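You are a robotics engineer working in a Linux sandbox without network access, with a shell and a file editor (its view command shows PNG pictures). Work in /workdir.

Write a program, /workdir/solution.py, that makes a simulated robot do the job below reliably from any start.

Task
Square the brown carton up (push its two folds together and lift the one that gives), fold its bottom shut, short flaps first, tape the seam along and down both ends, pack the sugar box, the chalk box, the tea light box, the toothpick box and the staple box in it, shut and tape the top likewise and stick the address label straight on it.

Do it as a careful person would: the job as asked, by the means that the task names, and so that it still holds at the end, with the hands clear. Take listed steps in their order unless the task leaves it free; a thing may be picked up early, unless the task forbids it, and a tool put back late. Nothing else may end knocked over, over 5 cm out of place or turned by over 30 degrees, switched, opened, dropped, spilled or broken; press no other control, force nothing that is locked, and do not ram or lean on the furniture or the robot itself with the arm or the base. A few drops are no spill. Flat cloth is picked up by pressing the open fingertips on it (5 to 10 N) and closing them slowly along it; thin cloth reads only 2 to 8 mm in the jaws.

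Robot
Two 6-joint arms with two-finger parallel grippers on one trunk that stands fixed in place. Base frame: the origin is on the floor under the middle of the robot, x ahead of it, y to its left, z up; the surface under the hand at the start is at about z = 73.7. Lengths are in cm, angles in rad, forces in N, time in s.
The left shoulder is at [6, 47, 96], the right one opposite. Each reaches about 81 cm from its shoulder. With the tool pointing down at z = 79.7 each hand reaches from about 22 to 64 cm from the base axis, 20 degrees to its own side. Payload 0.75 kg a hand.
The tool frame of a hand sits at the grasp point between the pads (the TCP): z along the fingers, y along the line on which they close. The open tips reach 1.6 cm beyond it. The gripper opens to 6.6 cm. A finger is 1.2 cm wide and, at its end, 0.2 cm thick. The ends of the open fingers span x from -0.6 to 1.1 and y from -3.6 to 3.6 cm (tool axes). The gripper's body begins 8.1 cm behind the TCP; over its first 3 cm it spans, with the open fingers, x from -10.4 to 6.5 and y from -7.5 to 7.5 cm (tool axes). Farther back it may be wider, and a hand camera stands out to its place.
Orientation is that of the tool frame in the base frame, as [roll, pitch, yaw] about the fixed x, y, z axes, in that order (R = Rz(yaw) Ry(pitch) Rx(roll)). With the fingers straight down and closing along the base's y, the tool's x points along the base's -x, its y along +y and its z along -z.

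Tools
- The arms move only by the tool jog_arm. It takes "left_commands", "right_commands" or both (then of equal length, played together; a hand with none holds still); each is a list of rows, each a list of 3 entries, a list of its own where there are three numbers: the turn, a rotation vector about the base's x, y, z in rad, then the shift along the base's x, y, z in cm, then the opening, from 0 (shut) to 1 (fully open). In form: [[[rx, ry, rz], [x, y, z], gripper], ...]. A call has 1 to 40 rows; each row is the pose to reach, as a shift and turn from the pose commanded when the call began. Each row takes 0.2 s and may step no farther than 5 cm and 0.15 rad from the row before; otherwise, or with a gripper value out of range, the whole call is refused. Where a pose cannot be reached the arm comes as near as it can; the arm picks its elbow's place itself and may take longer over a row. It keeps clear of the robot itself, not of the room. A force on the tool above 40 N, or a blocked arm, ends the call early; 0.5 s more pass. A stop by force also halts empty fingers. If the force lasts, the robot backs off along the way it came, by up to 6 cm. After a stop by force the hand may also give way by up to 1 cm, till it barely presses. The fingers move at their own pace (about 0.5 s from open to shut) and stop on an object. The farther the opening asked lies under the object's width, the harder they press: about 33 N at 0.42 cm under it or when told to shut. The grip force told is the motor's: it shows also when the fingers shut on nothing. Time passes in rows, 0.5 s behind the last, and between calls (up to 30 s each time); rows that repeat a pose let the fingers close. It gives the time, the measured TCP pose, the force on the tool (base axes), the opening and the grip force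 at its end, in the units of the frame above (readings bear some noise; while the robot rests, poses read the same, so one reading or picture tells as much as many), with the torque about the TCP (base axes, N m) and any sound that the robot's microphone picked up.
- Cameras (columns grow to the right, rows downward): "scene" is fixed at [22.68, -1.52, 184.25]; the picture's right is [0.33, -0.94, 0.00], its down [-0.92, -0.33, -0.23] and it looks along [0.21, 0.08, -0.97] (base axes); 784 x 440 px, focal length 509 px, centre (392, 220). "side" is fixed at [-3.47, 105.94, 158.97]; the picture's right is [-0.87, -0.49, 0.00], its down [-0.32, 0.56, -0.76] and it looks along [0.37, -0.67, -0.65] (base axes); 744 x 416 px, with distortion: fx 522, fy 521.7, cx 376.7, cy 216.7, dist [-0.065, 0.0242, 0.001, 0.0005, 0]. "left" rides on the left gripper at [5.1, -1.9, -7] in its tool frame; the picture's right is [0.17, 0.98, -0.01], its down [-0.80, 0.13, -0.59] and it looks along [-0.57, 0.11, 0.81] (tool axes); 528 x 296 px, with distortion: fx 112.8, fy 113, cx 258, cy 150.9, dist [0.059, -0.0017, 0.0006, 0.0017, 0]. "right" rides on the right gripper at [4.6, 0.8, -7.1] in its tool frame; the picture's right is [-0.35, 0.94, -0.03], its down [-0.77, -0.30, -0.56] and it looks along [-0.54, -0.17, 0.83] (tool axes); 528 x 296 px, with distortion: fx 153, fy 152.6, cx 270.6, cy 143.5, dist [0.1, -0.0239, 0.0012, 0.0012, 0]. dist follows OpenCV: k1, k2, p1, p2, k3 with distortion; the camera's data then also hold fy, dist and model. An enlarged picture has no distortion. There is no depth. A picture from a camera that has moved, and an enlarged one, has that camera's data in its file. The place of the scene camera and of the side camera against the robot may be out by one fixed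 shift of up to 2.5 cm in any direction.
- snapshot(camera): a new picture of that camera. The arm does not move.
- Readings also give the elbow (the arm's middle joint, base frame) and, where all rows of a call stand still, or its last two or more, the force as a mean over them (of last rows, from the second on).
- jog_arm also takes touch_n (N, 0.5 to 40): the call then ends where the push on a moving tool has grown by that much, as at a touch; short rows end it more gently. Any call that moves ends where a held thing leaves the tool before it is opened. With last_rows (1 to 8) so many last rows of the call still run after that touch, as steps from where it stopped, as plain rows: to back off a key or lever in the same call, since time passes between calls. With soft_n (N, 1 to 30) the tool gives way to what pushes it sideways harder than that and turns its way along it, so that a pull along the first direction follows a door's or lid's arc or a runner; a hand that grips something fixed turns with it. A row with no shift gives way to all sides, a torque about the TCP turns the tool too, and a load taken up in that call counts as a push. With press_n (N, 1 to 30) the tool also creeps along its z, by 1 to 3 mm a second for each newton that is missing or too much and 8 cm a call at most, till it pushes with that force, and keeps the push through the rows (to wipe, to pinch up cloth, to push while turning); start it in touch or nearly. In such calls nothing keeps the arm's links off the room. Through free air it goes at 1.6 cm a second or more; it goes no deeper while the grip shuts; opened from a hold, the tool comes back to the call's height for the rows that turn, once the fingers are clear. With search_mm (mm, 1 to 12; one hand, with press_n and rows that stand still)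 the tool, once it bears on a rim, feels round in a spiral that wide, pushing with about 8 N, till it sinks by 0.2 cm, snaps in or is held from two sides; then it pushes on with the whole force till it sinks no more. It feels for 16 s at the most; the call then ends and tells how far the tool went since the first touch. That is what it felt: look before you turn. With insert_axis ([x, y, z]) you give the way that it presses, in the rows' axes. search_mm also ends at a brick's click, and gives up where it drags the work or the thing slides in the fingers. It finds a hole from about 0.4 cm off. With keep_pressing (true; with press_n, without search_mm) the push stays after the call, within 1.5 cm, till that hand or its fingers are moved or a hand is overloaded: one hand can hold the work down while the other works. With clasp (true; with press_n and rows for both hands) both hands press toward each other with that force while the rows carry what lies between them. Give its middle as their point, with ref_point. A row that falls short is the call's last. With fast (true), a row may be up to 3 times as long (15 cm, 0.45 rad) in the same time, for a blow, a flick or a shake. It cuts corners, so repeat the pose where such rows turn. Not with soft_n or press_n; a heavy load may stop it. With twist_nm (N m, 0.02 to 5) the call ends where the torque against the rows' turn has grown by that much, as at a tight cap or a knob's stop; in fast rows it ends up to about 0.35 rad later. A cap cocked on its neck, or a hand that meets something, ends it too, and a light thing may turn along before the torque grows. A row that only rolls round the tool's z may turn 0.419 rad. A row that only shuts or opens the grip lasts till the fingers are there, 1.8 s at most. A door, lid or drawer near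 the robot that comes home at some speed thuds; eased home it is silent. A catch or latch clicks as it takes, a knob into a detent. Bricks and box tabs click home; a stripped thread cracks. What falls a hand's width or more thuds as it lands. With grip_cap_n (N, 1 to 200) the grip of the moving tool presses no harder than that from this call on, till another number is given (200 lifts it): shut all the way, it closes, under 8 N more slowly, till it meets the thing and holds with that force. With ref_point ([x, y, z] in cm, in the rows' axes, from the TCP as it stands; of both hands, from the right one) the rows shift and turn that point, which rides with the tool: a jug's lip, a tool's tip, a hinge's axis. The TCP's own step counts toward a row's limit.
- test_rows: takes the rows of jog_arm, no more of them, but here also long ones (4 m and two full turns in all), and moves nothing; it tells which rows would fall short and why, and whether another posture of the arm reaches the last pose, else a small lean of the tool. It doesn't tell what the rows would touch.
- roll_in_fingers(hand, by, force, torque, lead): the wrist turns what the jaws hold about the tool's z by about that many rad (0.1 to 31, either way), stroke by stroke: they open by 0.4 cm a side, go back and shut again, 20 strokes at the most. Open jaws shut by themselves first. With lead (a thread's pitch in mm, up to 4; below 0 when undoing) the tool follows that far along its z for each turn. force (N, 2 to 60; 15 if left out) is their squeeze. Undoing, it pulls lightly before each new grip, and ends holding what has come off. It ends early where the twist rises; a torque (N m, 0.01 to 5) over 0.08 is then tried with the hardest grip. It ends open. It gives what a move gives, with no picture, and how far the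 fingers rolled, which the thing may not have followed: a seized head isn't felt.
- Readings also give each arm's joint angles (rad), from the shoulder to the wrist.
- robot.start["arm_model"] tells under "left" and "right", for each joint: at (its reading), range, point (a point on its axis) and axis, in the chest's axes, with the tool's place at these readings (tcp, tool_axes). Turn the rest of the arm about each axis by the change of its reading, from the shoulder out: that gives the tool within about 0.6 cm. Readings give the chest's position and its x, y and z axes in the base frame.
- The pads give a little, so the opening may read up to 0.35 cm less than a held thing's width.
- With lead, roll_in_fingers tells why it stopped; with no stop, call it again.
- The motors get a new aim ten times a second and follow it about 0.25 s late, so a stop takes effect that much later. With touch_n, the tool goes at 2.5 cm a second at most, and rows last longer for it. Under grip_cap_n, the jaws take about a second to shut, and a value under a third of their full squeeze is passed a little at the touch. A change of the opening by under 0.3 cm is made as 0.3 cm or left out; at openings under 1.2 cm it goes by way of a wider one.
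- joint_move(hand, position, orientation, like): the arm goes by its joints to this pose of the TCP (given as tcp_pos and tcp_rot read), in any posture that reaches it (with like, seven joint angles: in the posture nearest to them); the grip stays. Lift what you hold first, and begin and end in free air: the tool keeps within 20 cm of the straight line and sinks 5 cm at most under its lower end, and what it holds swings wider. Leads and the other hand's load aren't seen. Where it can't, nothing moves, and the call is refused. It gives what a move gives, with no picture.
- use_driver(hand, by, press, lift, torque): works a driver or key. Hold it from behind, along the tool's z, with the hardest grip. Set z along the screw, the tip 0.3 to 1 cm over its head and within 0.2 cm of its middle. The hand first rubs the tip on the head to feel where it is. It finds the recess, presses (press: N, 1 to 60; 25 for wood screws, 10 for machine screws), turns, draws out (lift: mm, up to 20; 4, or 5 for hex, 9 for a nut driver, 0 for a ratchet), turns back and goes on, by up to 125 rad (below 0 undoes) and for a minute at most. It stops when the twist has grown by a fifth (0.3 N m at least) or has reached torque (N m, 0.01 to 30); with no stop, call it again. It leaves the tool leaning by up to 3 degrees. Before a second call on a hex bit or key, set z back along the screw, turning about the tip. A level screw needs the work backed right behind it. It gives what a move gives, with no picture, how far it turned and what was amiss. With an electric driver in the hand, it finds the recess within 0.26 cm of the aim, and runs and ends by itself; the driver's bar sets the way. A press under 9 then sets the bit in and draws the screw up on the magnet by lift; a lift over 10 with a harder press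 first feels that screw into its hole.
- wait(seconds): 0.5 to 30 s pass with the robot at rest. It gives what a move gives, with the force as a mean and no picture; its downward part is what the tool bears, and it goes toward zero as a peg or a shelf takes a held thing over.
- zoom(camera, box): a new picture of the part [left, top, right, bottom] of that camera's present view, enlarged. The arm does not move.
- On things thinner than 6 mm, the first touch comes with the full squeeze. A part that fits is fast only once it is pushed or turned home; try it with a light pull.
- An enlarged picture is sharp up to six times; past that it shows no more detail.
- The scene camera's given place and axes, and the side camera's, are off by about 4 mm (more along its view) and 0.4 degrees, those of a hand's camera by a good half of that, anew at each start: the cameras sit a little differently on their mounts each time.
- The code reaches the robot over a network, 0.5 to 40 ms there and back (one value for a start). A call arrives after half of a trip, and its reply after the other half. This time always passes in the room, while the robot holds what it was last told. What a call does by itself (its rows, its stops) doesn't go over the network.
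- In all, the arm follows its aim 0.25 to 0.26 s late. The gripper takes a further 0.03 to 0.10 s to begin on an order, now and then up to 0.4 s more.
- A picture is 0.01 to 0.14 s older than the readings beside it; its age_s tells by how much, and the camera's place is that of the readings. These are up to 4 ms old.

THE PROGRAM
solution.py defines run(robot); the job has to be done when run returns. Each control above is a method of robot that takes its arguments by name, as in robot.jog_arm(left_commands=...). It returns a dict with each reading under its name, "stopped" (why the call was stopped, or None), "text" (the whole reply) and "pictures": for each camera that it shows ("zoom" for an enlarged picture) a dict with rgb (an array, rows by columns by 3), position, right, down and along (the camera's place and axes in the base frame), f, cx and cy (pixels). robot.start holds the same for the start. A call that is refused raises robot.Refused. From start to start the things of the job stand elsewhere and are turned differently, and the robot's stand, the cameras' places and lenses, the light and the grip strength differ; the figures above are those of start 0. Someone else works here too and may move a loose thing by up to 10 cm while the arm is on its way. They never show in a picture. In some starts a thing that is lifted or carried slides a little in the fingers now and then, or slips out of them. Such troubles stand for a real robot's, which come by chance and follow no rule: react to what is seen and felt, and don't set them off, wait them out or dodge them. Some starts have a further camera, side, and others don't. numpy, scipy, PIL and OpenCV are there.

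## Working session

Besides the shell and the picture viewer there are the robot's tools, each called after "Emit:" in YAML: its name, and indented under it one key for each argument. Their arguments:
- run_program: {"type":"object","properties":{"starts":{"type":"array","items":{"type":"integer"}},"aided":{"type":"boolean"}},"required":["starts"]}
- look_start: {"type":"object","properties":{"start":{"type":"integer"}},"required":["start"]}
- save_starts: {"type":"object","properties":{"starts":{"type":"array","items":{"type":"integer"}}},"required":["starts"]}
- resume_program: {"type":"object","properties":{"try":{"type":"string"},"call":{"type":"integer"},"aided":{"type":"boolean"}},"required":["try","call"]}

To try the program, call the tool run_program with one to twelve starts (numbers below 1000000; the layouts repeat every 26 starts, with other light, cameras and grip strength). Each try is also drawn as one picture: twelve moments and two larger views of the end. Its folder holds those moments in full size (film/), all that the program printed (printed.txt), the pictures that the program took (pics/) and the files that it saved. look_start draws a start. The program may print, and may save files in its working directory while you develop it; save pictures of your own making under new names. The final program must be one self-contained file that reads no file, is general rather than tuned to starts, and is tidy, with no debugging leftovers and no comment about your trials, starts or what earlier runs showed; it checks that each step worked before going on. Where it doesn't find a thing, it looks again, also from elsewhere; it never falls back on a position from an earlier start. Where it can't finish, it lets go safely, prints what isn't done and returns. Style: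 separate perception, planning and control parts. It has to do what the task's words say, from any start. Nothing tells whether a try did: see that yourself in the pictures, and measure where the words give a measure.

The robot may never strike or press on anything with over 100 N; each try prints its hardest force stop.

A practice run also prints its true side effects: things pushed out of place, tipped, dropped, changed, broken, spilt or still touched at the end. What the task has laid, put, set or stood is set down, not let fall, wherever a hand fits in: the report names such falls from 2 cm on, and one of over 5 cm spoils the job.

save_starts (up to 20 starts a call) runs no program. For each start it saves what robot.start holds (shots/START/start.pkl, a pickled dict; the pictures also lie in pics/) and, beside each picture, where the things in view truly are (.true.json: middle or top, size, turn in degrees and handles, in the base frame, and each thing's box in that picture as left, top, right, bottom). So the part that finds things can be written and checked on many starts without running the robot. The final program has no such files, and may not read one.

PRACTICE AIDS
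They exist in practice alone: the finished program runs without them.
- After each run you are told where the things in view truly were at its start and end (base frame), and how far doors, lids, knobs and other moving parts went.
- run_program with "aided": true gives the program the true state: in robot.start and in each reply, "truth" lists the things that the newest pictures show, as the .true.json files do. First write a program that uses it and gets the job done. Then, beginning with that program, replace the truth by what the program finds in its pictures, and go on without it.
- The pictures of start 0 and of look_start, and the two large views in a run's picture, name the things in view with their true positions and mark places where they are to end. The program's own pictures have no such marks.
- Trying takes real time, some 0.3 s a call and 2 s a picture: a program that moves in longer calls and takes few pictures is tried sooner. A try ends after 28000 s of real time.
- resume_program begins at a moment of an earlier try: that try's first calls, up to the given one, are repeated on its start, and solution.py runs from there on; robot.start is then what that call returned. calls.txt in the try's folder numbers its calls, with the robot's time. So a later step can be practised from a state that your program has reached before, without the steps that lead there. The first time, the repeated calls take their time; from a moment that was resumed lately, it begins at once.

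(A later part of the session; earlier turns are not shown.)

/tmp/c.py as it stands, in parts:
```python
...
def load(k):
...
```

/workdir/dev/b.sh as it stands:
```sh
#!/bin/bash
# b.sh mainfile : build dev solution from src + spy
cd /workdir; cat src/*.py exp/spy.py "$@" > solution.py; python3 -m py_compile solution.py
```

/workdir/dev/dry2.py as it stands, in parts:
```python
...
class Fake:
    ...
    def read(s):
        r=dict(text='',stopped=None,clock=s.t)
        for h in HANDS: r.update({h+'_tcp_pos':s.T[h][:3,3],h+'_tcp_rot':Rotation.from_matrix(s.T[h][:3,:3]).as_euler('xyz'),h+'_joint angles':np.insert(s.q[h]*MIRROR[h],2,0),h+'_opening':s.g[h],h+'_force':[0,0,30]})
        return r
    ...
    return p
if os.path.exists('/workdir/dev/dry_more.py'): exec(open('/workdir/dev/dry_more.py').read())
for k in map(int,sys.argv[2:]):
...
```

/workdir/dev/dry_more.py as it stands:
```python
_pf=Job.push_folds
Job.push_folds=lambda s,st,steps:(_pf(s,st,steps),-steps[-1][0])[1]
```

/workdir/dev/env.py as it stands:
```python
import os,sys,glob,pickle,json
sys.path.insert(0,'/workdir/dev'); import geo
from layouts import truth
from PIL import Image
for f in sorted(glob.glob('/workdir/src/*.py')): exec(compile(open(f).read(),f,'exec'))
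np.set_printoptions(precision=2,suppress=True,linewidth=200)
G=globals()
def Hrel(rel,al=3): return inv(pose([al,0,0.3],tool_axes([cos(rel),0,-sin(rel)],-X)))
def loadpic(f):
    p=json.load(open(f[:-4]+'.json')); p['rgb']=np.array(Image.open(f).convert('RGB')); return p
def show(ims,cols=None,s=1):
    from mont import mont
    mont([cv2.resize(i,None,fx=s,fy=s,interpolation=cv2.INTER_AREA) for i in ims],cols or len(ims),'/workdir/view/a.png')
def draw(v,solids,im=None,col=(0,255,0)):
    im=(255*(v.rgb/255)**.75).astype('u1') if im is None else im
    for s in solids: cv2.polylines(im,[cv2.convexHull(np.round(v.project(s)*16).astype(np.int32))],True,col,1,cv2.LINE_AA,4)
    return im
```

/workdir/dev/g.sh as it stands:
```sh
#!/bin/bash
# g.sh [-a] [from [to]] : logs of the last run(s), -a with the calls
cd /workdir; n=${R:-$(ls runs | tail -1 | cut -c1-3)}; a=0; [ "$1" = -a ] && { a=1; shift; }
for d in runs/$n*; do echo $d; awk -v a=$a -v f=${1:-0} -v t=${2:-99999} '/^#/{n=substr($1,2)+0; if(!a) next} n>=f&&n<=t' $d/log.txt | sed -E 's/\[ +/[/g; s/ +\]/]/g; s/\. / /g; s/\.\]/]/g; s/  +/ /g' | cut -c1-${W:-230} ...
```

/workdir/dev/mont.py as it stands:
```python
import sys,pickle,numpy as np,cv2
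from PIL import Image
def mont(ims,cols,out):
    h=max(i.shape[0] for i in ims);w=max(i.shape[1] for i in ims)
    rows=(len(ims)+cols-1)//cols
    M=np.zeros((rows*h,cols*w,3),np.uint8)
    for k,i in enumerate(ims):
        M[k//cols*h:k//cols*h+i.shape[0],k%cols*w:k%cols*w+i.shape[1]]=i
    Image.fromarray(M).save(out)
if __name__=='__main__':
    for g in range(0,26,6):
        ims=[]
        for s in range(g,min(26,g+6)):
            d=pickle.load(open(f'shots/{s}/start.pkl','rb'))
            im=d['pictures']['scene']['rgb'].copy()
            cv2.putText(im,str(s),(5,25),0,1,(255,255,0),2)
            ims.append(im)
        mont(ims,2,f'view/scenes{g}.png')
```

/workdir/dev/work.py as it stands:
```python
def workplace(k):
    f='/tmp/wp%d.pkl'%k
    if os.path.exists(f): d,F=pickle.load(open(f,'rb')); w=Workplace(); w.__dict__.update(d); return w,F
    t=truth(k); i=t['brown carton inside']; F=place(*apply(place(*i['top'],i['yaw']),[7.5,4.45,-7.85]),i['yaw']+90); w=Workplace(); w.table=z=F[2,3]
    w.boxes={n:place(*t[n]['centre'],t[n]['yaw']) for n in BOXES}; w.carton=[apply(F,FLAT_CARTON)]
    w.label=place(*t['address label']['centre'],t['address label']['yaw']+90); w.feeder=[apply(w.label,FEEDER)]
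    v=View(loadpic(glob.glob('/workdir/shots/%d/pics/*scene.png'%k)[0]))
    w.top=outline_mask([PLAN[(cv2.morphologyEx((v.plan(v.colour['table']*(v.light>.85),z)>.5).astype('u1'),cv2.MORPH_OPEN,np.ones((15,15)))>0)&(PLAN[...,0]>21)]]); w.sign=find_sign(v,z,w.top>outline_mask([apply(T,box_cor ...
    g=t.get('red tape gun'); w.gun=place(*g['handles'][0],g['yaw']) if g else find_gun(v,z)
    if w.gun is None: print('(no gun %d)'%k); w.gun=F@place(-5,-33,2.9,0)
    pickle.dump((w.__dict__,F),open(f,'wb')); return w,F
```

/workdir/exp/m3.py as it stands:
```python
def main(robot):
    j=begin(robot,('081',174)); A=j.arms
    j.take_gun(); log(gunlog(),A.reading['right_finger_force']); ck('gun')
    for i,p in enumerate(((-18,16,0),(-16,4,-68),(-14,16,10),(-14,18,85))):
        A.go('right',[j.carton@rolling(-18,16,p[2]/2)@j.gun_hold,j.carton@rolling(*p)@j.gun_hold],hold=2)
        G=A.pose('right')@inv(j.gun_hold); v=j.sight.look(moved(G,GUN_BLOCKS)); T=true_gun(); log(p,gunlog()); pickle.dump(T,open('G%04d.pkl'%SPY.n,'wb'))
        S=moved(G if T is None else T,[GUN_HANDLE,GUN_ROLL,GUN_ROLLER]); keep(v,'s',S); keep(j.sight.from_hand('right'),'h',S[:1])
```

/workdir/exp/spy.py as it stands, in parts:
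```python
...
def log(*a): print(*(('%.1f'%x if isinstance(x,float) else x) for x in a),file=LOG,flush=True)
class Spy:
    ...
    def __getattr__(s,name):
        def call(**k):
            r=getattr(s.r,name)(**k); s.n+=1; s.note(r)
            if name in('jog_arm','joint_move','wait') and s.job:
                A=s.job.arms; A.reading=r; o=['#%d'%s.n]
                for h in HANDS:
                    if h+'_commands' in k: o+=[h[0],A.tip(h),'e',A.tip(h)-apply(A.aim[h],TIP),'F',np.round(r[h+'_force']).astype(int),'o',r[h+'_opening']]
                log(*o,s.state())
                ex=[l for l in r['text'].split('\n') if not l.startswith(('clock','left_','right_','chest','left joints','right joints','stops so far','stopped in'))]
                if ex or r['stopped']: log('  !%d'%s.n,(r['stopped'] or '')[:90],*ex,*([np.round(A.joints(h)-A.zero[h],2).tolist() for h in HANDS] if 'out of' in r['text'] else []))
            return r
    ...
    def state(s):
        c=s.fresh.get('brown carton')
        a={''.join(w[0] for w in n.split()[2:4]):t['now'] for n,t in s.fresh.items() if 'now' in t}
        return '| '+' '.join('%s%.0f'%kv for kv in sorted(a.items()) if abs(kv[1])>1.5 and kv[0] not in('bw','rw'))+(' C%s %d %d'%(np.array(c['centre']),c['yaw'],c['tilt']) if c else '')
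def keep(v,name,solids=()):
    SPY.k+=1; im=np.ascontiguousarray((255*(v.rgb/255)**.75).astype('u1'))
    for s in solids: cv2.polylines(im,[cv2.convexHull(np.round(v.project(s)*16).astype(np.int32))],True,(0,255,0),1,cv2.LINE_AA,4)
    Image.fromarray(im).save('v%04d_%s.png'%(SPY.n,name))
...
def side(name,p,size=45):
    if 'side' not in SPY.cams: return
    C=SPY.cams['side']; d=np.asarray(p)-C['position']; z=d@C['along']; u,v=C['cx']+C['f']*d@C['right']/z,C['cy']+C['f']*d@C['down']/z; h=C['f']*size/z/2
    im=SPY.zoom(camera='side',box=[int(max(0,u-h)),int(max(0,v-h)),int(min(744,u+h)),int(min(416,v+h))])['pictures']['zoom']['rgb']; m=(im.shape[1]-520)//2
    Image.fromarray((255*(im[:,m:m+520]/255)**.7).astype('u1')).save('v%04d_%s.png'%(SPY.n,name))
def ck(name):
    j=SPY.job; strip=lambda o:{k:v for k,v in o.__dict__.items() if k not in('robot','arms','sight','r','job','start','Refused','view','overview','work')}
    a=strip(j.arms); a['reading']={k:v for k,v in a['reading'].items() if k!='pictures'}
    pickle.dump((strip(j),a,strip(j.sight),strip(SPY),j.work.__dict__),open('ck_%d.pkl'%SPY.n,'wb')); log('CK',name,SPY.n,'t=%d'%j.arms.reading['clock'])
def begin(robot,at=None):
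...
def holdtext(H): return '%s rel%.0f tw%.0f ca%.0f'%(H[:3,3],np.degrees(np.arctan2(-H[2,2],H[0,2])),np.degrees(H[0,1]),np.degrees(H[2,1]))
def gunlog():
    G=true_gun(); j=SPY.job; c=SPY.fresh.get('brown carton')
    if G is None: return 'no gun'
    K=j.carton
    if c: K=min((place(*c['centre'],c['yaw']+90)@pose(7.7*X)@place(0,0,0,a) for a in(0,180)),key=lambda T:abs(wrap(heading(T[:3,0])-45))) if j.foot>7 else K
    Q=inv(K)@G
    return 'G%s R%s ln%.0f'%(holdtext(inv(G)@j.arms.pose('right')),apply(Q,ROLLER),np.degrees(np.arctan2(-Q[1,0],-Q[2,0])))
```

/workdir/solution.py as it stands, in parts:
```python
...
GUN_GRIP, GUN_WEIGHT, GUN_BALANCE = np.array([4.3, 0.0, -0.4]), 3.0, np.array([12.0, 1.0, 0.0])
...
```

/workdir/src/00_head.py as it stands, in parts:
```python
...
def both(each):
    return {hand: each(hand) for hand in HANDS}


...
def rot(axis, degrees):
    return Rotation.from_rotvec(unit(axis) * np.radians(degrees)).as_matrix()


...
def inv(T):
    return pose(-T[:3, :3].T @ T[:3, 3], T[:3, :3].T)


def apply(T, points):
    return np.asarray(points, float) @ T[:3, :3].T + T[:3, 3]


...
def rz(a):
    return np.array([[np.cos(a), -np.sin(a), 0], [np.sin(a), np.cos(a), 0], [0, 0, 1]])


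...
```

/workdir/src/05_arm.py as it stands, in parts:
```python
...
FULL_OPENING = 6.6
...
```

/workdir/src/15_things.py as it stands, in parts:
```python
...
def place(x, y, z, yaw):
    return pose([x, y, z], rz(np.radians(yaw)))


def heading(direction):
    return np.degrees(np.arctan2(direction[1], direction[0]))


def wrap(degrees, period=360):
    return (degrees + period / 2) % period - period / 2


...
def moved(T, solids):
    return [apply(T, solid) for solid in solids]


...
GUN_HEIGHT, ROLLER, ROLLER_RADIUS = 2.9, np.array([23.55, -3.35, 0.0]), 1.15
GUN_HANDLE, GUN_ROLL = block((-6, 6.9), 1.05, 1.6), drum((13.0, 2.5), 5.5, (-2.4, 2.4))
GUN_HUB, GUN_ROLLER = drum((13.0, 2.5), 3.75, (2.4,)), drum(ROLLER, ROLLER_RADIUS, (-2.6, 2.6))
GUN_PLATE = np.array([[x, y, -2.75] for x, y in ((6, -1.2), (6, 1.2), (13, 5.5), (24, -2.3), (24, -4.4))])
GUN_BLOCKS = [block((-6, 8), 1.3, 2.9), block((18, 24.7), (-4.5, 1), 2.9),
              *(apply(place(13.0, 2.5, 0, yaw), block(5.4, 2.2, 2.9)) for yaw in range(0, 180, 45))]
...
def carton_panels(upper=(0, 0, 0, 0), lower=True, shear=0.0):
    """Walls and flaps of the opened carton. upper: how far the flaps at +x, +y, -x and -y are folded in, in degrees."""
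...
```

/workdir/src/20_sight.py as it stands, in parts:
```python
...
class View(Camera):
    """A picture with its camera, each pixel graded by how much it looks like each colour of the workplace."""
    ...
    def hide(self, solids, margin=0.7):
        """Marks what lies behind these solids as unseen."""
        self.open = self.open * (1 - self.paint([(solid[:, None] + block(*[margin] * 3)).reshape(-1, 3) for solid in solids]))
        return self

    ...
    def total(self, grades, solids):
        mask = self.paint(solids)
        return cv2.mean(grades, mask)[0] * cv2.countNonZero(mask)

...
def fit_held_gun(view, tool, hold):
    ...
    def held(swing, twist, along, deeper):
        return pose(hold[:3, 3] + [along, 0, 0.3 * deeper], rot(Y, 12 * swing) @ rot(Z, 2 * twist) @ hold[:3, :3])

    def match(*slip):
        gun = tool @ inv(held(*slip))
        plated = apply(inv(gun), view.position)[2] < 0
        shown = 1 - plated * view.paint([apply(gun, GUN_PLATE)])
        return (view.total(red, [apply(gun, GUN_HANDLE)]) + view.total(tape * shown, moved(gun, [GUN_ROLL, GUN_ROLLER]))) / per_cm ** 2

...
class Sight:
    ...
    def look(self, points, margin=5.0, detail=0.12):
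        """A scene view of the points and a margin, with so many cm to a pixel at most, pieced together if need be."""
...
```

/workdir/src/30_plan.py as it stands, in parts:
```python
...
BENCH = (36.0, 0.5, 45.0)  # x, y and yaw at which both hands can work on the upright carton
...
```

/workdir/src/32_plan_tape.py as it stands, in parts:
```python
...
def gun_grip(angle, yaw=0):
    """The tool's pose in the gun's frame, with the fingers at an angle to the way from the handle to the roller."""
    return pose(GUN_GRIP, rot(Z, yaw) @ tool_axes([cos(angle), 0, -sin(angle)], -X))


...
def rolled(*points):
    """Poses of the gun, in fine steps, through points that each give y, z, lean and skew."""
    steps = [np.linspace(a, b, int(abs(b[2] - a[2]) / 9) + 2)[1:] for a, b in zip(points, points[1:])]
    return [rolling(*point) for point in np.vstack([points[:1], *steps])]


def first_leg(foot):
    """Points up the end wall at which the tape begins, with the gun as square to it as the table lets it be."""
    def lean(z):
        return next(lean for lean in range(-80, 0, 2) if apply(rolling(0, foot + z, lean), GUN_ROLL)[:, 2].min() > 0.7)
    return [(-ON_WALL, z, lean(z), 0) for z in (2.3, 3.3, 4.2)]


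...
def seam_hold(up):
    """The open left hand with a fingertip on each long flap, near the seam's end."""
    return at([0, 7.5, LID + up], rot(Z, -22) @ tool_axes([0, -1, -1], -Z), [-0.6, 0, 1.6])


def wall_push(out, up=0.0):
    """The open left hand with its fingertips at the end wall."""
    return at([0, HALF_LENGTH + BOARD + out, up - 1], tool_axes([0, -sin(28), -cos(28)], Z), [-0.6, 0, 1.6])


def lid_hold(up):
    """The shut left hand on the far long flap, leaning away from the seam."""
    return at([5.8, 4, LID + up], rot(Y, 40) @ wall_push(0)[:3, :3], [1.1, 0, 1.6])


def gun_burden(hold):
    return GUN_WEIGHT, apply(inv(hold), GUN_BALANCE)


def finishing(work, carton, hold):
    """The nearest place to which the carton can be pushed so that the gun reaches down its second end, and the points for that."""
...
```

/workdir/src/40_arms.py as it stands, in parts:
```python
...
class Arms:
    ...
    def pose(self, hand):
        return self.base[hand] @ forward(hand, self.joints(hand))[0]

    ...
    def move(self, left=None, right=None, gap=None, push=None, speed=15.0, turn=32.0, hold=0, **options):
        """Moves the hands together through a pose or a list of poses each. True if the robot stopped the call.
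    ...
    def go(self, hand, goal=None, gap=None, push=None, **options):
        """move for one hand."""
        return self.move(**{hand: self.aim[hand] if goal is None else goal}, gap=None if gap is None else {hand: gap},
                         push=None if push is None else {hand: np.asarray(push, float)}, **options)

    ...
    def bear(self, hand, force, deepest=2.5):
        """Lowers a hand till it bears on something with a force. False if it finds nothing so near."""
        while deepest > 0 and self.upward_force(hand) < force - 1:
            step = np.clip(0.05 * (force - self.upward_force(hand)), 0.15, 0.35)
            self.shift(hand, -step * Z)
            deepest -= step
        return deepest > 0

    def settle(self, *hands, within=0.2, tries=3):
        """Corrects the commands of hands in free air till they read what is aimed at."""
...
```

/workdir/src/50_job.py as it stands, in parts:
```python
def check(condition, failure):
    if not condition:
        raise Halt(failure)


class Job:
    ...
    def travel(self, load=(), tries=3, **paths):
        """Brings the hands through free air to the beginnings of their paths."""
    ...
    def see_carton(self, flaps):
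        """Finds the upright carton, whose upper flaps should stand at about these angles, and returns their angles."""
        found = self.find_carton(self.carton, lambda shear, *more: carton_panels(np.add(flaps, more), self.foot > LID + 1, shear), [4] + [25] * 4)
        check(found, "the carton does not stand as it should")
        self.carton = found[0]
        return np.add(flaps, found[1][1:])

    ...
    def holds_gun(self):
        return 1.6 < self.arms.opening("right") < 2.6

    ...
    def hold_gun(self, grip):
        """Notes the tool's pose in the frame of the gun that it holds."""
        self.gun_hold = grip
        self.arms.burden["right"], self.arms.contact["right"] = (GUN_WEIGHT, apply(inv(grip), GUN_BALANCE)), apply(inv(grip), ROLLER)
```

```bash
cd /workdir && python3 - <<'E'
s=open('src/50_job.py').read()
s=s.replace('''        self.arms.burden["right"], self.arms.contact["right"] = (GUN_WEIGHT, apply(inv(grip), GUN_BALANCE)), apply(inv(grip), ROLLER)
''','''        self.arms.burden["right"], self.arms.contact["right"] = gun_burden(grip), apply(inv(grip), ROLLER)
''')
open('src/50_job.py','w').write(s)
open('src/52_job_tape.py','w').write('''
    def held_gun(self):
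        return self.arms.pose("right") @ inv(self.gun_hold)

    def roller(self):
        return apply(inv(self.carton) @ self.held_gun(), ROLLER)

    def see_held_gun(self):
        """Finds how the gun sits in the fingers now."""
        check(self.holds_gun(), "the tape gun has slipped out")
        hold = fit_held_gun(self.sight.look(moved(self.held_gun(), GUN_BLOCKS)), self.arms.pose("right"), self.gun_hold)
        if hold is not None:
            self.hold_gun(hold)

    def taping(self, *points):
        return [self.carton @ gun @ self.gun_hold for gun in rolled(*points)]

    def roll(self, *points, push=0 * Z, speed=8):
        self.arms.go("right", self.taping(*points), push=self.carton[:3, :3] @ push, speed=speed, turn=20)

    def roll_along(self, start, end):
        """Presses the roller on the seam and rolls it along."""
        self.roll((start, ON_LID + 0.8, 10, 0), (start, ON_LID + 0.3, 10, 0), speed=3)
        self.arms.bear("right", 7)
        steps = int(np.ceil((end - start) / 2.5))
        for _ in range(steps):
            self.arms.shift("right", (end - start) / steps * self.carton[:3, 1], speed=3)
            self.arms.bear("right", 6)

    def tape_first_half(self):
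        """Holds the long flaps shut and tapes up the first end and along to the middle of the seam."""
        arms, carton, leg = self.arms, self.carton, first_leg(self.foot)
        _, low, lean, _ = leg[0]
        arms.gap["left"] = FULL_OPENING
        self.travel(left=[carton @ seam_hold(10), carton @ seam_hold(0)], right=self.taping((-17, 14, -35, 0), leg[0]))
        arms.go("left", carton @ seam_hold(2), push=-8 * Z, speed=6)
        arms.go("left", carton @ seam_hold(-0.4), push=-18 * Z, speed=3)
        self.roll((-17, 14, -35, 0), (-15, low + 2, lean, 0))
        self.see_carton((90, 90, 90, 90))
        self.see_held_gun()
        self.roll((-ON_WALL - 1.5, low, lean, 0))
        arms.settle("right")
        self.roll(leg[0], push=5.5 * Y, speed=3)
        self.roll(*leg, push=5.5 * Y, speed=2)
        self.roll((-ON_WALL - 0.8, *leg[-1][1:]), speed=3)
        self.roll((-ON_WALL - 0.8, 5, leg[-1][2], 0), (-ON_WALL - 0.5, 7, -30, 0), (-10, ON_LID + 1.2, 10, 0))
        self.see_held_gun()
        self.roll_along(-9.8, -0.5)

    def tape_second_half(self):
        """Pushes the carton to where the gun reaches its second end, tapes on and down that end, and tears the tape off."""
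        arms, middle = self.arms, self.roller()[1] + 0.3
        goal, leg = finishing(self.work, self.carton, self.gun_hold)
        self.roll((middle, ON_LID + 1.8, 10, 0))
        arms.go("left", self.carton @ pose(10 * Y) @ seam_hold(6), push=0 * Z, speed=6)
        self.travel(left=[self.carton @ wall_push(7, 13), self.carton @ wall_push(0), goal @ wall_push(0), goal @ lid_hold(0)])
        arms.go("left", [self.carton @ wall_push(2.5), self.carton @ wall_push(0)], speed=8)
        shift = goal @ inv(self.carton)
        arms.move(**both(lambda hand: shift @ arms.aim[hand]), speed=4)
        self.carton = goal
        arms.go("left", [goal @ wall_push(2.5), goal @ wall_push(2.5, 10)], gap=0)
        self.see_carton((85, 90, 85, 90))
        arms.go("left", [self.carton @ lid_hold(4), self.carton @ lid_hold(0)], speed=8)
        arms.go("left", push=-15 * Z)
        self.roll_along(middle, 10.2)
        self.roll(*leg[:3])
        self.see_held_gun()
        self.roll(leg[2])
        self.roll(leg[3], push=-5.5 * Y, speed=3)
        self.roll(leg[4], push=-5.5 * Y, speed=2)
        self.roll(np.add(leg[4], [2.5, 0, 0, 0]), speed=4)
        self.roll(np.add(leg[4], [2.5, 14, 0, 0]), (0, 16, 10, 0))
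        arms.go("left", self.carton @ lid_hold(6), push=0 * Z)
''')
open('dev/dry_more.py','a').write('''
fit_held_gun=lambda v,t,h:pose([1.1,0,0])@gun_grip(99)
def upright(j,foot=12.65):
    j.foot=foot; j.carton=place(*BENCH[:2],j.work.table+foot,45); j.work.carton=moved(j.carton,carton_panels((50,85,50,85),foot>7))
''')
open('exp/m3.py','w').write('''def main(robot):
    j=begin(robot,('085',183)); A=j.arms; j.hold_gun(gun_grip(100)); SPY.gunlog=True
    j.tape_first_half(); ck('half'); side('a',j.carton[:3,3])
    j.tape_second_half(); ck('taped'); side('b',j.carton[:3,3])
''')
s=open('exp/spy.py').read()
s+='''_fh=fit_held_gun
def fit_held_gun(view,tool,hold):
    r=_fh(view,tool,hold); keep(view,'gun',moved(tool@inv(hold if r is None else r),[GUN_HANDLE,GUN_ROLL,GUN_ROLLER])); log('  held#%d'%SPY.n,None if r is None else holdtext(r),gunlog()); return r
'''
s=s.replace("log(*o,s.state())","log(*o,*(['R',s.job.roller()] if s.__dict__.get('gunlog') and 'right_commands' in k else []),s.state())")
open('exp/spy.py','w').write(s)
E
python3 dev/dry2.py 'j.work.boxes={};upright(j);j.take_gun();j.tape_first_half();j.tape_second_half()' 18 3 21; python3 dev/dry2.py 'j.work.boxes={};upright(j,5.3);j.take_gun();j.tape_first_half();j.tape_second_half()' 18 8 21
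```

```text
Traceback (most recent call last):
  File "/workdir/dev/dry2.py", line 2, in <module>
    exec(open('/workdir/dev/env.py').read()); exec(open('/workdir/dev/work.py').read())
    ~~~~^^^^^^^^^^^^^^^^^^^^^^^^^^^^^^^^^^^^
  File "<string>", line 5, in <module>
  File "/workdir/src/52_job_tape.py", line 2
    def held_gun(self):
IndentationError: unexpected indent
Traceback (most recent call last):
  File "/workdir/dev/dry2.py", line 2, in <module>
    exec(open('/workdir/dev/env.py').read()); exec(open('/workdir/dev/work.py').read())
    ~~~~^^^^^^^^^^^^^^^^^^^^^^^^^^^^^^^^^^^^
  File "<string>", line 5, in <module>
  File "/workdir/src/52_job_tape.py", line 2
    def held_gun(self):
IndentationError: unexpected indent
```

```bash
cd /workdir && python3 - <<'E'
s=open('dev/env.py').read()
s=s.replace("for f in sorted(glob.glob('/workdir/src/*.py')): exec(compile(open(f).read(),f,'exec'))","for f in sorted(glob.glob('/workdir/src/[0-4]*.py')): exec(compile(open(f).read(),f,'exec'))\nexec(compile(''.join(open(f).read() for f in sorted(glob.glob('/workdir/src/[5-9]*.py'))),'50_job','exec'))")
open('dev/env.py','w').write(s)
E
python3 dev/dry2.py 'j.work.boxes={};upright(j);j.take_gun();j.tape_first_half();j.tape_second_half()' 18 3 21; python3 dev/dry2.py 'j.work.boxes={};upright(j,5.3);j.take_gun();j.tape_first_half();j.tape_second_half()' 18 8 21
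```

```text
18 45 calls 109s
3 47 calls 111s
21 44 calls 103s
18 45 calls 111s roll/r/hit=-0.9 tape_first_half/r/hit=-0.6 tape_second_half/l/hit=0.0
8 46 calls 111s roll/r/hit=-0.6 tape_first_half/r/hit=-0.3 tape_second_half/l/hit=-0.3
21 44 calls 104s tape_second_half/l/hit=0.0
```

```bash
cd /workdir && dev/b.sh exp/m3.py
```

```text
(no output)
```

Emit:
resume_program:
  try: "085_start18"
  call: 183
  aided: true

```text
start 18: the program ran to its end; ended at 506 s after 66 calls; force stops 0; side effects: tape gun is still touched; picture: runs/086_start18/film.png
truly, at the start (base frame, cm): brown carton middle [46.1, 15.1, 74.1], turned -104.0 degrees; sugar box middle [58.1, 31.8, 75.7], turned 43.0 degrees; brown carton inside top [41.8, 16.2, 81.8], turned -104.0 degrees; chalk box middle [65.6, 15.1, 75.0], turned 61.0 degrees; tea light box middle [50.9, 48.5, 75.6], turned -110.0 degrees; toothpick box middle [45.1, 36.9, 75.6], turned 15.0 degrees; staple box middle [64.5, 41.4, 75.2], turned -37.0 degrees; address label middle [41.4, -36.5, 81.4], turned -104.0 degrees; brown carton back bottom flap middle [33.9, 2.7, 75.0], turned to 0.0 degrees (shut 90.0, open 0.0); brown carton back wall middle [42.5, 0.5, 75.0], turned to 178.0 degrees (shut 90.0, open 0.0); red tape gun middle [38.6, -18.1, 76.8], turned 13.0 degrees; brown carton front bottom flap middle [37.5, 17.2, 74.1], turned to 0.0 degrees (shut 90.0, open 0.0); brown carton back top flap middle [51.1, -1.6, 75.0], turned to 0.0 degrees (shut 90.0, open 0.0); brown carton left bottom flap middle [38.6, 20.1, 74.7], turned to 0.0 degrees (shut 90.0, open 0.0); brown carton left wall middle [46.9, 18.0, 74.7], turned to 2.0 degrees (shut 90.0, open 0.0); brown carton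 front top flap middle [54.8, 12.9, 74.1], turned to 0.0 degrees (shut 90.0, open 0.0)
truly, at the end (base frame, cm): brown carton middle [35.2, -10.9, 86.6], turned -37.0 degrees; sugar box middle [57.5, 57.1, 75.7], turned -19.0 degrees; brown carton inside top [39.9, -4.8, 91.0], turned -37.0 degrees; chalk box middle [65.6, 15.1, 75.0], turned 61.0 degrees; tea light box middle [50.9, 48.5, 75.6], turned -110.0 degrees; toothpick box middle [41.3, 36.7, 75.6], turned 74.0 degrees; staple box middle [64.5, 41.4, 75.2], turned -37.0 degrees; address label middle [41.4, -36.5, 81.4], turned -104.0 degrees; red tape gun middle [40.6, -6.5, 117.0], turned -47.0 degrees; brown carton back bottom flap middle [42.8, -2.1, 91.6], turned to 90.3 degrees (shut 90.0, open 0.0); brown carton left bottom flap middle [34.6, -0.9, 91.2], turned to 90.0 degrees (shut 90.0, open 0.0); brown carton back wall middle [45.1, 0.9, 86.6], turned to 92.6 degrees (shut 90.0, open 0.0); brown carton front bottom flap middle [37.6, -7.8, 91.6], turned to 90.3 degrees (shut 90.0, open 0.0); brown carton left wall middle [31.7, 1.5, 86.6], turned to 87.4 degrees (shut 90.0, open 0.0); brown carton right bottom flap middle [45.7, -9.0, 91.2], turned to 90.0 degrees (shut 90.0, open 0.0); brown carton right wall middle [48.7, -11.4, 86.6], turned to 87.4 degrees (shut 90.0, open 0.0)
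truly, parts that move: brown carton back bottom flap turns from 90 (shut) to 0 (open) degrees: 0 at the start, 0 to 90.3 on the way, 90.3 at the end; brown carton back wall turns from 90 (shut) to 0 (open) degrees: 178 at the start, 92.5 to 178 on the way, 92.6 at the end; brown carton front bottom flap turns from 90 (shut) to 0 (open) degrees: 0 at the start, 0 to 90.3 on the way, 90.3 at the end; brown carton back top flap turns from 90 (shut) to 0 (open) degrees: 0 at the start, 0 to 1.1 on the way, 0.6 at the end; brown carton left bottom flap turns from 90 (shut) to 0 (open) degrees: 0 at the start, 0 to 90 on the way, 90 at the end; brown carton left wall turns from 90 (shut) to 0 (open) degrees: 2 at the start, 2 to 87.5 on the way, 87.4 at the end; brown carton front top flap turns from 90 (shut) to 0 (open) degrees: 0 at the start, 0 to 0 on the way, 0 at the end; brown carton right bottom flap turns from 90 (shut) to 0 (open) degrees: 88.8 at the start, 88.8 to 90 on the way, 90 at the end
```

```bash
cd /workdir && W=175 dev/g.sh -a
```

```text
runs/086_start18
#184 l [30.7 5.1 102.6] e [0.2 -0.2 0.1] F [0 0 2] o 6.6 r [58 -20.7 114.2] e [-0 -0.1 -0.3] F [-5 -2 -4] o 2.2 R [-0.2 -17.2 13.6] | bb53 fb53 lb89 lw88 rb89 C[29.8 -4.5 86.6
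#185 l [30.4 5.2 94.8] e [-0.1 -0 0.2] F [0 -1 5] o 6.6 | bb63 fb60 lb89 lw88 rb89 C[29.8 -4.5 86.6] -46 90
#186 l [30.1 5.1 92.2] e [-0.3 -0.2 0.1] F [2 -3 12] o 6.6 | bb90 fb90 lb90 lw87 rb90 C[29.9 -4.3 86.6] -46 90
#187 r [60.5 -23.3 90.6] e [-0.1 -0 -0.4] F [-4 -2 0] o 2.2 R [-0.2 -14.9 3.5] | bb90 fb90 lb90 lw87 rb90 C[29.9 -4.3 86.6] -46 90
 fit#188 [0.5 0.1] -0 [-2 0 0 0 0] err 0.0 0.2 1 | bb90 fb90 lb90 lw87 rb90
 held#189 [5 0 0.2] rel101 tw3 ca-0 G[5.3 -0.1 0.3] rel102 tw1 ca-0 R[-0.8 -16.4 3.9] ln-79
#190 r [58.8 -21.7 88.5] e [-0.1 0.1 -0.4] F [2 0 -2] o 2.2 R [-0.1 -13.4 1.6] | bb90 fb90 lb90 lw87 rb90 C[29.9 -4.3 86.6] -46 90
#191 r [58.8 -21.7 88.7] e [-0.1 0.1 -0.2] F [1 0 -2] o 2.2 R [-0.1 -13.4 1.9] | bb90 fb90 lb90 lw87 rb90 C[29.9 -4.3 86.6] -46 90
#192 r [58.9 -21.8 88.7] e [-0.1 -0 -0.2] F [1 1 -3] o 2.2 R [-0.1 -13.5 2] | bb90 fb90 lb90 lw87 rb90 C[29.9 -4.3 86.6] -46 90
#193 r [58.9 -21.9 88.6] e [-0.1 -0.1 -0.3] F [0 -1 -4] o 2.2 R [-0.1 -13.6 2.1] | bb90 fb90 lb90 lw87 rb90 C[29.9 -4.3 86.6] -46 90
#194 r [57.8 -20.3 88.4] e [-0.1 0.4 -0.5] F [7 -1 -8] o 2.2 R [0.1 -11.7 2.1] | bb90 fb90 lb90 lw87 rb90 C[29.9 -4.3 86.6] -46 90
 !194 heard: rip
#195 r [57.8 -20.3 90.8] e [-0.1 0.4 -0] F [7 -2 -10] o 2.2 R [0.1 -11.7 4.1] | bb90 fb90 lb90 lw87 rb90 C[29.9 -4.3 86.6] -46 90
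 !195 heard: rip
#196 r [58.7 -21.7 91] e [0.2 -0.4 0.2] F [-1 -1 -5] o 2.2 R [-0.1 -13.3 4.4] | bb90 fb90 lb90 lw87 rb90 C[29.9 -4.3 86.6] -46 90
#197 r [43.8 -5.6 113.2] e [0.2 -0.1 0.1] F [1 1 -9] o 2.2 R [0.1 -9.2 7.7] | bb90 fb90 lb90 lw87 rb90 C[29.9 -4.3 86.6] -46 90
 held#198 [5.7 0 -0] rel101 tw0 ca-0 G[5.1 -0.1 0.1] rel102 tw0 ca-2 R[-0.3 -10.7 7.8] ln10
#199 r [44 -5.4 111.8] e [0.3 -0.1 0.2] F [0 0 -1] o 2.2 R [0.1 -9.3 6.9] | bb90 fb90 lb90 lw87 rb90 C[29.9 -4.3 86.6] -46 90
#200 r [43.9 -5.5 111.7] e [0.2 -0.2 0.4] F [0 0 2] o 2.2 R [0.1 -9.3 6.8] | bb90 fb90 lb90 lw87 rb90 C[29.9 -4.3 86.6] -46 90
#201 r [43.8 -5.5 111.7] e [0.2 -0.1 0.7] F [0 0 2] o 2.2 R [0.3 -9.2 6.8] | bb90 fb90 lb90 lw87 rb90 C[29.9 -4.3 86.6] -46 90
#202 r [43.8 -5.5 111.6] e [0.2 -0.2 0.9] F [1 -1 4] o 2.2 R [0.3 -9.2 6.8] | bb90 fb90 lb90 lw87 rb90 C[29.9 -4.3 86.6] -46 90
 !202 heard: rip
#203 r [43.8 -5.5 111.7] e [0.2 -0.2 1.1] F [0 -1 4] o 2.2 R [0.4 -9.2 6.8] | bb90 fb90 lb90 lw87 rb90 C[29.9 -4.3 86.6] -46 90
#204 r [43.8 -5.5 111.7] e [0.1 -0.2 1.3] F [0 0 6] o 2.2 R [0.4 -9.2 6.8] | bb90 fb90 lb90 lw87 rb90 C[29.9 -4.3 86.6] -46 90
#205 r [43.8 -5.5 111.7] e [0.1 -0.2 1.5] F [0 -2 7] o 2.2 R [0.4 -9.2 6.8] | bb90 fb90 lb90 lw87 rb90 C[29.9 -4.3 86.6] -46 90
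#206 r [42.5 -4.1 111.7] e [0.4 -0.4 1.5] F [-3 -4 3] o 2.2 R [0.6 -7.3 6.8] | bb90 fb90 lb90 lw87 rb90 C[29.9 -4.3 86.6] -46 90
 !206 heard: rip
#207 r [42.4 -4 111.7] e [0.3 -0.4 1.7] F [-3 -4 6] o 2.2 R [0.7 -7.2 6.8] | bb90 fb90 lb90 lw87 rb90 C[29.9 -4.3 86.6] -46 90
#208 r [40.8 -2.3 111.7] e [0.4 -0.4 1.6] F [-1 -4 3] o 2.2 R [0.6 -5 6.8] | bb90 fb90 lb90 lw87 rb90 C[29.9 -4.3 86.6] -46 90
 !208 heard: rip
#209 r [40.8 -2.3 111.7] e [0.3 -0.3 1.8] F [-1 -2 3] o 2.2 R [0.7 -4.9 6.8] | bb90 fb90 lb90 lw87 rb90 C[29.9 -4.3 86.6] -46 90
#210 r [40.8 -2.3 111.8] e [0.3 -0.3 2] F [-1 -2 7] o 2.2 R [0.8 -4.8 6.9] | bb90 fb90 lb90 lw87 rb90 C[29.9 -4.3 86.6] -46 90
#211 r [39.3 -0.7 111.7] e [0.4 -0.4 1.9] F [-1 -4 4] o 2.2 R [0.7 -2.6 6.8] | bb90 fb90 lb90 lw87 rb90 C[29.9 -4.3 86.6] -46 90
 !211 heard: rip
#212 r [39.3 -0.7 111.7] e [0.4 -0.4 2.1] F [0 -3 7] o 2.2 R [0.8 -2.6 6.8] | bb90 fb90 lb90 lw87 rb90 C[29.9 -4.3 86.6] -46 90
#213 r [37.8 0.9 111.7] e [0.5 -0.5 2.1] F [0 -4 6] o 2.2 R [0.9 -0.5 6.8] | bb90 fb90 lb90 lw87 rb90 C[29.9 -4.3 86.6] -46 90
 !213 heard: rip
CK half 213 t=447
#215 r [37.3 1.4 113.5] e [0.2 -0.2 0.4] F [1 1 -8] o 2.2 R [-0 0.5 8.6] | bb90 fb90 lb90 lw87 rb90 C[29.9 -4.3 86.6] -46 90
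#216 l [23.8 13.1 98.5] e [0 0.1 -0] F [2 -5 1] o 6.6 | bb90 fb90 lb90 lw87 rb90 C[27.5 -2.7 86.6] -52 90
#217 l [22.9 14.3 98.4] e [0.1 -0.1 0.1] F [-1 4 -2] o 6.6 | bb90 fb90 lb90 lw87 rb90 C[27.5 -2.7 86.6] -52 90
#218 l [27.5 9.4 85.1] e [-0.1 0.1 -0.2] F [-3 5 0] o 6.6 | bb90 fb90 lb90 lw87 C[28.7 -4.5 86.6] -49 90
#219 l [31.1 4.5 85.3] e [0 0.1 -0] F [-2 5 1] o 6.6 r [40.9 -3.4 112.9] e [0.4 -0.2 -0.2] F [4 6 -7] o 2.2 R [-0.9 -5.7 8.1] | bb90 fb90 lb90 lw87 C[32.7 -9.4 86.6] -44 90
#220 l [29.3 6.2 95.4] e [-0 -0 0.2] F [0 -1 -3] o 0.0 | bb90 fb90 lb90 lw87 rb90 C[32.7 -9.5 86.6] -44 90
 fit#221 [-0.8 0.2] 3 [0 -4 0 0 0] err 0.2 0.6 -0 | bb90 fb90 lb90 lw87 rb90
#222 l [40.2 2.1 92.3] e [0 0 0.1] F [1 -1 2] o 0.0 | bb90 fb90 lb90 lw87 rb90 C[32.7 -9.5 86.6] -44 90
#223 l [40.1 2.2 92.1] e [-0.1 0.1 -0.2] F [2 -1 7] o 0.0 | bb90 fb90 lb90 lw87 rb90 C[32.7 -9.5 86.6] -44 90
#224 r [39.7 -3.8 112] e [-0 -0.2 0.4] F [0 1 -1] o 2.2 R [-0.1 0.5 7.2] | bb90 fb90 lb90 lw87 rb90 C[32.7 -9.5 86.6] -44 90
#225 r [39.8 -3.7 111.7] e [0.1 -0.2 0.4] F [0 0 -1] o 2.2 R [0.1 0.4 6.8] | bb90 fb90 lb90 lw87 rb90 C[32.7 -9.5 86.6] -44 90
#226 r [39.8 -3.8 111.7] e [0.1 -0.3 0.8] F [1 0 3] o 2.2 R [0.1 0.5 6.8] | bb90 fb90 lb90 lw87 rb90 C[32.7 -9.5 86.6] -44 90
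#227 r [39.8 -3.9 111.6] e [0.1 -0.3 1] F [-2 -1 5] o 2.2 R [0.1 0.4 6.8] | bb90 fb90 lb90 lw87 rb90 C[32.7 -9.5 86.6] -44 90
#228 r [39.7 -3.8 111.6] e [0 -0.3 1.1] F [-1 0 5] o 2.2 R [0.2 0.5 6.7] | bb90 fb90 lb90 lw87 rb90 C[32.7 -9.5 86.6] -44 90
#229 r [39.8 -3.9 111.6] e [0.1 -0.3 1.2] F [-1 0 6] o 2.2 R [0.3 0.4 6.7] | bb90 fb90 lb90 lw87 rb90 C[32.7 -9.5 86.6] -44 90
#230 r [39.9 -3.9 111.6] e [0.2 -0.4 1.4] F [0 1 7] o 2.2 R [0.3 0.4 6.8] | bb90 fb90 lb90 lw87 rb90 C[32.7 -9.5 86.6] -44 90
#231 r [38.5 -2.5 111.6] e [0.3 -0.4 1.4] F [-2 -5 4] o 2.2 R [0.4 2.3 6.8] | bb90 fb90 lb90 lw87 rb90 C[32.7 -9.5 86.6] -44 90
 !231 heard: rip
#232 r [38.5 -2.5 111.7] e [0.3 -0.4 1.6] F [-1 -4 4] o 2.2 R [0.5 2.3 6.8] | bb90 fb90 lb90 lw87 rb90 C[32.7 -9.5 86.6] -44 90
#233 r [38.4 -2.5 111.6] e [0.2 -0.3 1.7] F [0 -2 7] o 2.2 R [0.6 2.4 6.7] | bb90 fb90 lb90 lw87 rb90 C[32.7 -9.5 86.6] -44 90
#234 r [37.1 -0.9 111.7] e [0.4 -0.2 1.8] F [-2 -5 4] o 2.2 R [0.8 4.4 6.8] | bb90 fb90 lb90 lw87 rb90 C[32.7 -9.5 86.6] -44 90
 !234 heard: rip
#235 r [37.1 -0.9 111.6] e [0.4 -0.2 1.8] F [0 -3 6] o 2.2 R [0.9 4.4 6.7] | bb90 fb90 lb90 lw87 rb90 C[32.7 -9.5 86.6] -44 90
#236 r [35.8 0.5 111.6] e [0.6 -0.3 1.8] F [-1 -4 6] o 2.2 R [1 6.2 6.7] | bb90 fb90 lb90 lw87 rb90 C[32.7 -9.5 86.6] -44 90
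 !236 heard: rip
#237 r [34.3 1.8 111.6] e [0.6 -0.4 1.8] F [-1 -4 3] o 2.2 R [0.9 8.3 6.7] | bb90 fb90 lb90 lw87 rb90 C[32.7 -9.5 86.6] -44 90
 !237 heard: rip
#238 r [34.2 1.9 111.6] e [0.4 -0.3 2] F [0 -3 6] o 2.2 R [0.9 8.5 6.8] | bb90 fb90 lb90 lw87 rb90 C[32.7 -9.5 86.6] -44 90
#239 r [32.7 3.3 111.6] e [0.5 -0.3 2] F [-2 -4 5] o 2.2 R [0.8 10.6 6.8] | bb90 fb90 lb90 lw87 rb90 C[32.7 -9.5 86.6] -44 90
 !239 heard: rip
#240 r [32.7 3.3 111.6] e [0.5 -0.3 2.1] F [0 -3 7] o 2.2 R [1 10.6 6.7] | bb90 fb90 lb90 lw87 rb90 C[32.7 -9.5 86.6] -44 90
#241 r [17.9 18.6 95.1] e [-0 0 0.1] F [1 1 -2] o 2.2 R [-0.3 13.4 3.2] | bb90 fb90 lb90 lw87 rb90 C[32.7 -9.5 86.6] -44 90
 held#242 [5.9 0 -0] rel104 tw5 ca-0 G[5 0 0.1] rel104 tw0 ca-0 R[-1.2 12.2 3.3] ln83
#243 r [17.8 18.6 94.7] e [-0.2 0 -0.3] F [-1 8 -8] o 2.2 R [-0.5 13.5 2.9] | bb90 fb90 lb90 lw87 rb90 C[32.7 -9.5 86.6] -44 90
#244 r [19.4 17.6 94.9] e [0.6 -0.2 0] F [-3 10 -8] o 2.2 R [-0.3 11.8 2.9] | bb90 fb90 lb90 lw87 rb90 C[35 -10.7 86.6] -38 90
 !244 heard: rip
#245 r [19.6 17.6 91.4] e [0.8 -0.2 0.3] F [-4 3 -1] o 2.2 R [-0.1 11.7 -0.5] | bb90 fb90 lb90 lw87 rb90 C[35.2 -10.9 86.6] -37 90
 !245 heard: rip
#246 r [16.8 19.5 91.3] e [-0.1 -0 0.2] F [0 -6 -2] o 2.2 R [-0.4 14.9 -0.5] | bb90 fb90 lb90 lw87 rb90 C[35.2 -10.9 86.6] -37 90
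 !246 heard: rip
#247 r [39.7 -3.5 120.8] e [0.1 -0.1 -0] F [5 6 -4] o 2.2 R [-0.2 0.6 16] | bb90 fb90 lb90 lw87 rb90 C[35.2 -10.9 86.6] -37 90
 !247 heard: snap
#248 l [40.2 2.4 98.5] e [0.1 0.3 0.3] F [1 -1 -3] o 0.0 | bb90 fb90 lb90 lw87 rb90 C[35.2 -10.9 86.6] -37 90
CK taped 248 t=505
```

```bash
cd /workdir && python3 dev/v.py c=3 s=0.75 'v0214_a' 'v0249_b' 'v0242_gun'
```

```text
/workdir/runs/086_start18 3
```

View /workdir/view/a.png

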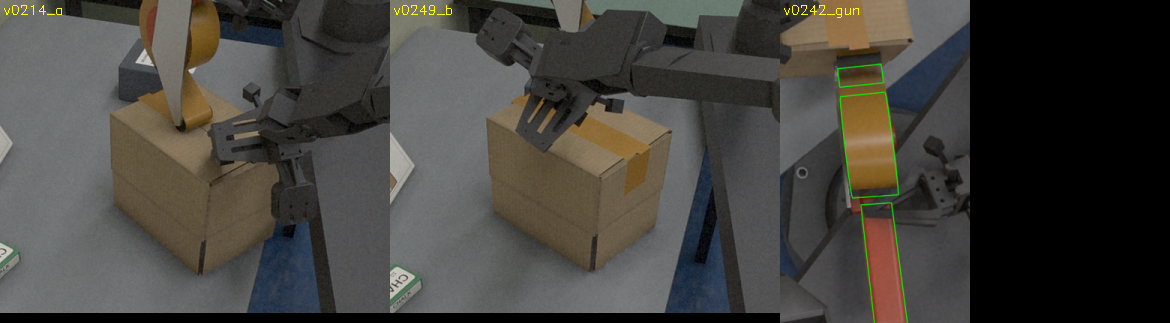

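```bash
cd /workdir && cat > dev/held.py <<'E'
exec(open('/workdir/dev/env.py').read())
def true_gun(t,R0):
    def res(x):
        R=Rotation.from_rotvec(x[:3]).as_matrix()@R0; p=x[3:]; h=np.hypot(R[0,0],R[1,0])
        return np.r_[p-t['handles'][0],p+R@[9.35,1.75,0]-t['centre'],wrap(heading(R[:,0])-t['yaw'])*0.1*h*(h>0.4),0.1*(np.degrees(np.arccos(R[2,2]))-t['tilt']),0.7*(np.abs(R[2])@[30.7,12.5,5.8]-np.diff(t['foot_top_z'])),x[:3]*0.05]
    x=optimize.least_squares(res,np.r_[0,0,0,t['handles'][0]]).x
    return pose(x[3:],Rotation.from_rotvec(x[:3]).as_matrix()@R0)
ims=[]
for f in sorted(sum([glob.glob('/workdir/runs/%s*/v*_gun.png'%r)+glob.glob('/workdir/runs/%s*/v*_s.png'%r) for r in sys.argv[1:]],[])):
    pic,cor,grey,tr,fresh,rd,sol,P=pickle.load(open(os.path.dirname(f)+'/p'+os.path.basename(f)[1:5]+'.pkl','rb'))
    v=View(pic,cor,grey).hide(sol); H0=pose([0.9,0,0.4])@gun_grip(100); H=fit_held_gun(v,P['right'],H0)
    if 'red tape gun' not in fresh: continue
    T=true_gun(fresh['red tape gun'],(P['right']@inv(H0))[:3,:3]); K=rz(np.pi/4).T
    print(f[14:17],f[-12:-4],*[None if h is None else (K@(apply(P['right']@inv(h),ROLLER)-apply(T,ROLLER))).round(1) for h in (H0,H)])
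    ims.append(draw(v,moved(T,[GUN_HANDLE,GUN_ROLL,GUN_ROLLER]),draw(v,moved(P['right']@inv(H0 if H is None else H),[GUN_HANDLE,GUN_ROLL,GUN_ROLLER])),(0,128,255)))
show(ims,4,0.6)
E
python3 dev/held.py 085 086; python3 - <<'E'
s=open('/workdir/src/20_sight.py').read()
s=s.replace("view.total(tape * shown, moved(gun, [GUN_ROLL, GUN_ROLLER])))","view.total(tape * shown, moved(gun, [GUN_ROLL, GUN_WEB])))")
s=s.replace("[along, 0, 0.3 * deeper], rot(Y, 12 * swing) @ rot(Z, 2 * twist)","[0.7 * along, 0, 0.3 * deeper], rot(Y, 12 * swing) @ rot(Z, twist)")
open('/workdir/src/20_sight.py','w').write(s)
s=open('/workdir/src/15_things.py').read()
s=s.replace("GUN_PLATE =","GUN_WEB = np.array([[x, y, z] for x, y in ((17.4, 5.8), (24.4, -2.7)) for z in (-2.4, 2.4)])\nGUN_PLATE =")
open('/workdir/src/15_things.py','w').write(s)
E
python3 dev/held.py 085 086
```

```text
085 /v0185_s [-0.3 -0.  -0.4] [-0.2 -0.3 -0.4]
085 /v0188_s [-0.3  0.5 -0.4] [-0.2  0.1  0.2]
085 /v0191_s [-0.2 -0.2 -0.3] [-0.  -0.1  0.6]
085 /v0194_s [-0.1 -0.1  0.1] [-0.1  0.1  0.2]
086 0189_gun [ 0.3  0.1 -0.2] [0.  0.1 0.5]
086 0198_gun [0.4 0.1 0.1] [-0.1  0.1  0.4]
086 0242_gun [ 1.   0.1 -0.1] [-0.2 -0.4 -0. ]
085 /v0185_s [-0.3 -0.  -0.4] [-0.5  0.2 -0.6]
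085 /v0188_s [-0.3  0.5 -0.4] [-0.3  0.1 -0.3]
085 /v0191_s [-0.2 -0.2 -0.3] [-0.2  0.  -0.2]
085 /v0194_s [-0.1 -0.1  0.1] [0.1 0.1 0.1]
086 0189_gun [ 0.3  0.1 -0.2] [-0.2 -0.1 -0.3]
086 0198_gun [0.4 0.1 0.1] [-0.3  0.1  0.5]
086 0242_gun [ 1.   0.1 -0.1] [-0.1  1.3  0.3]
```

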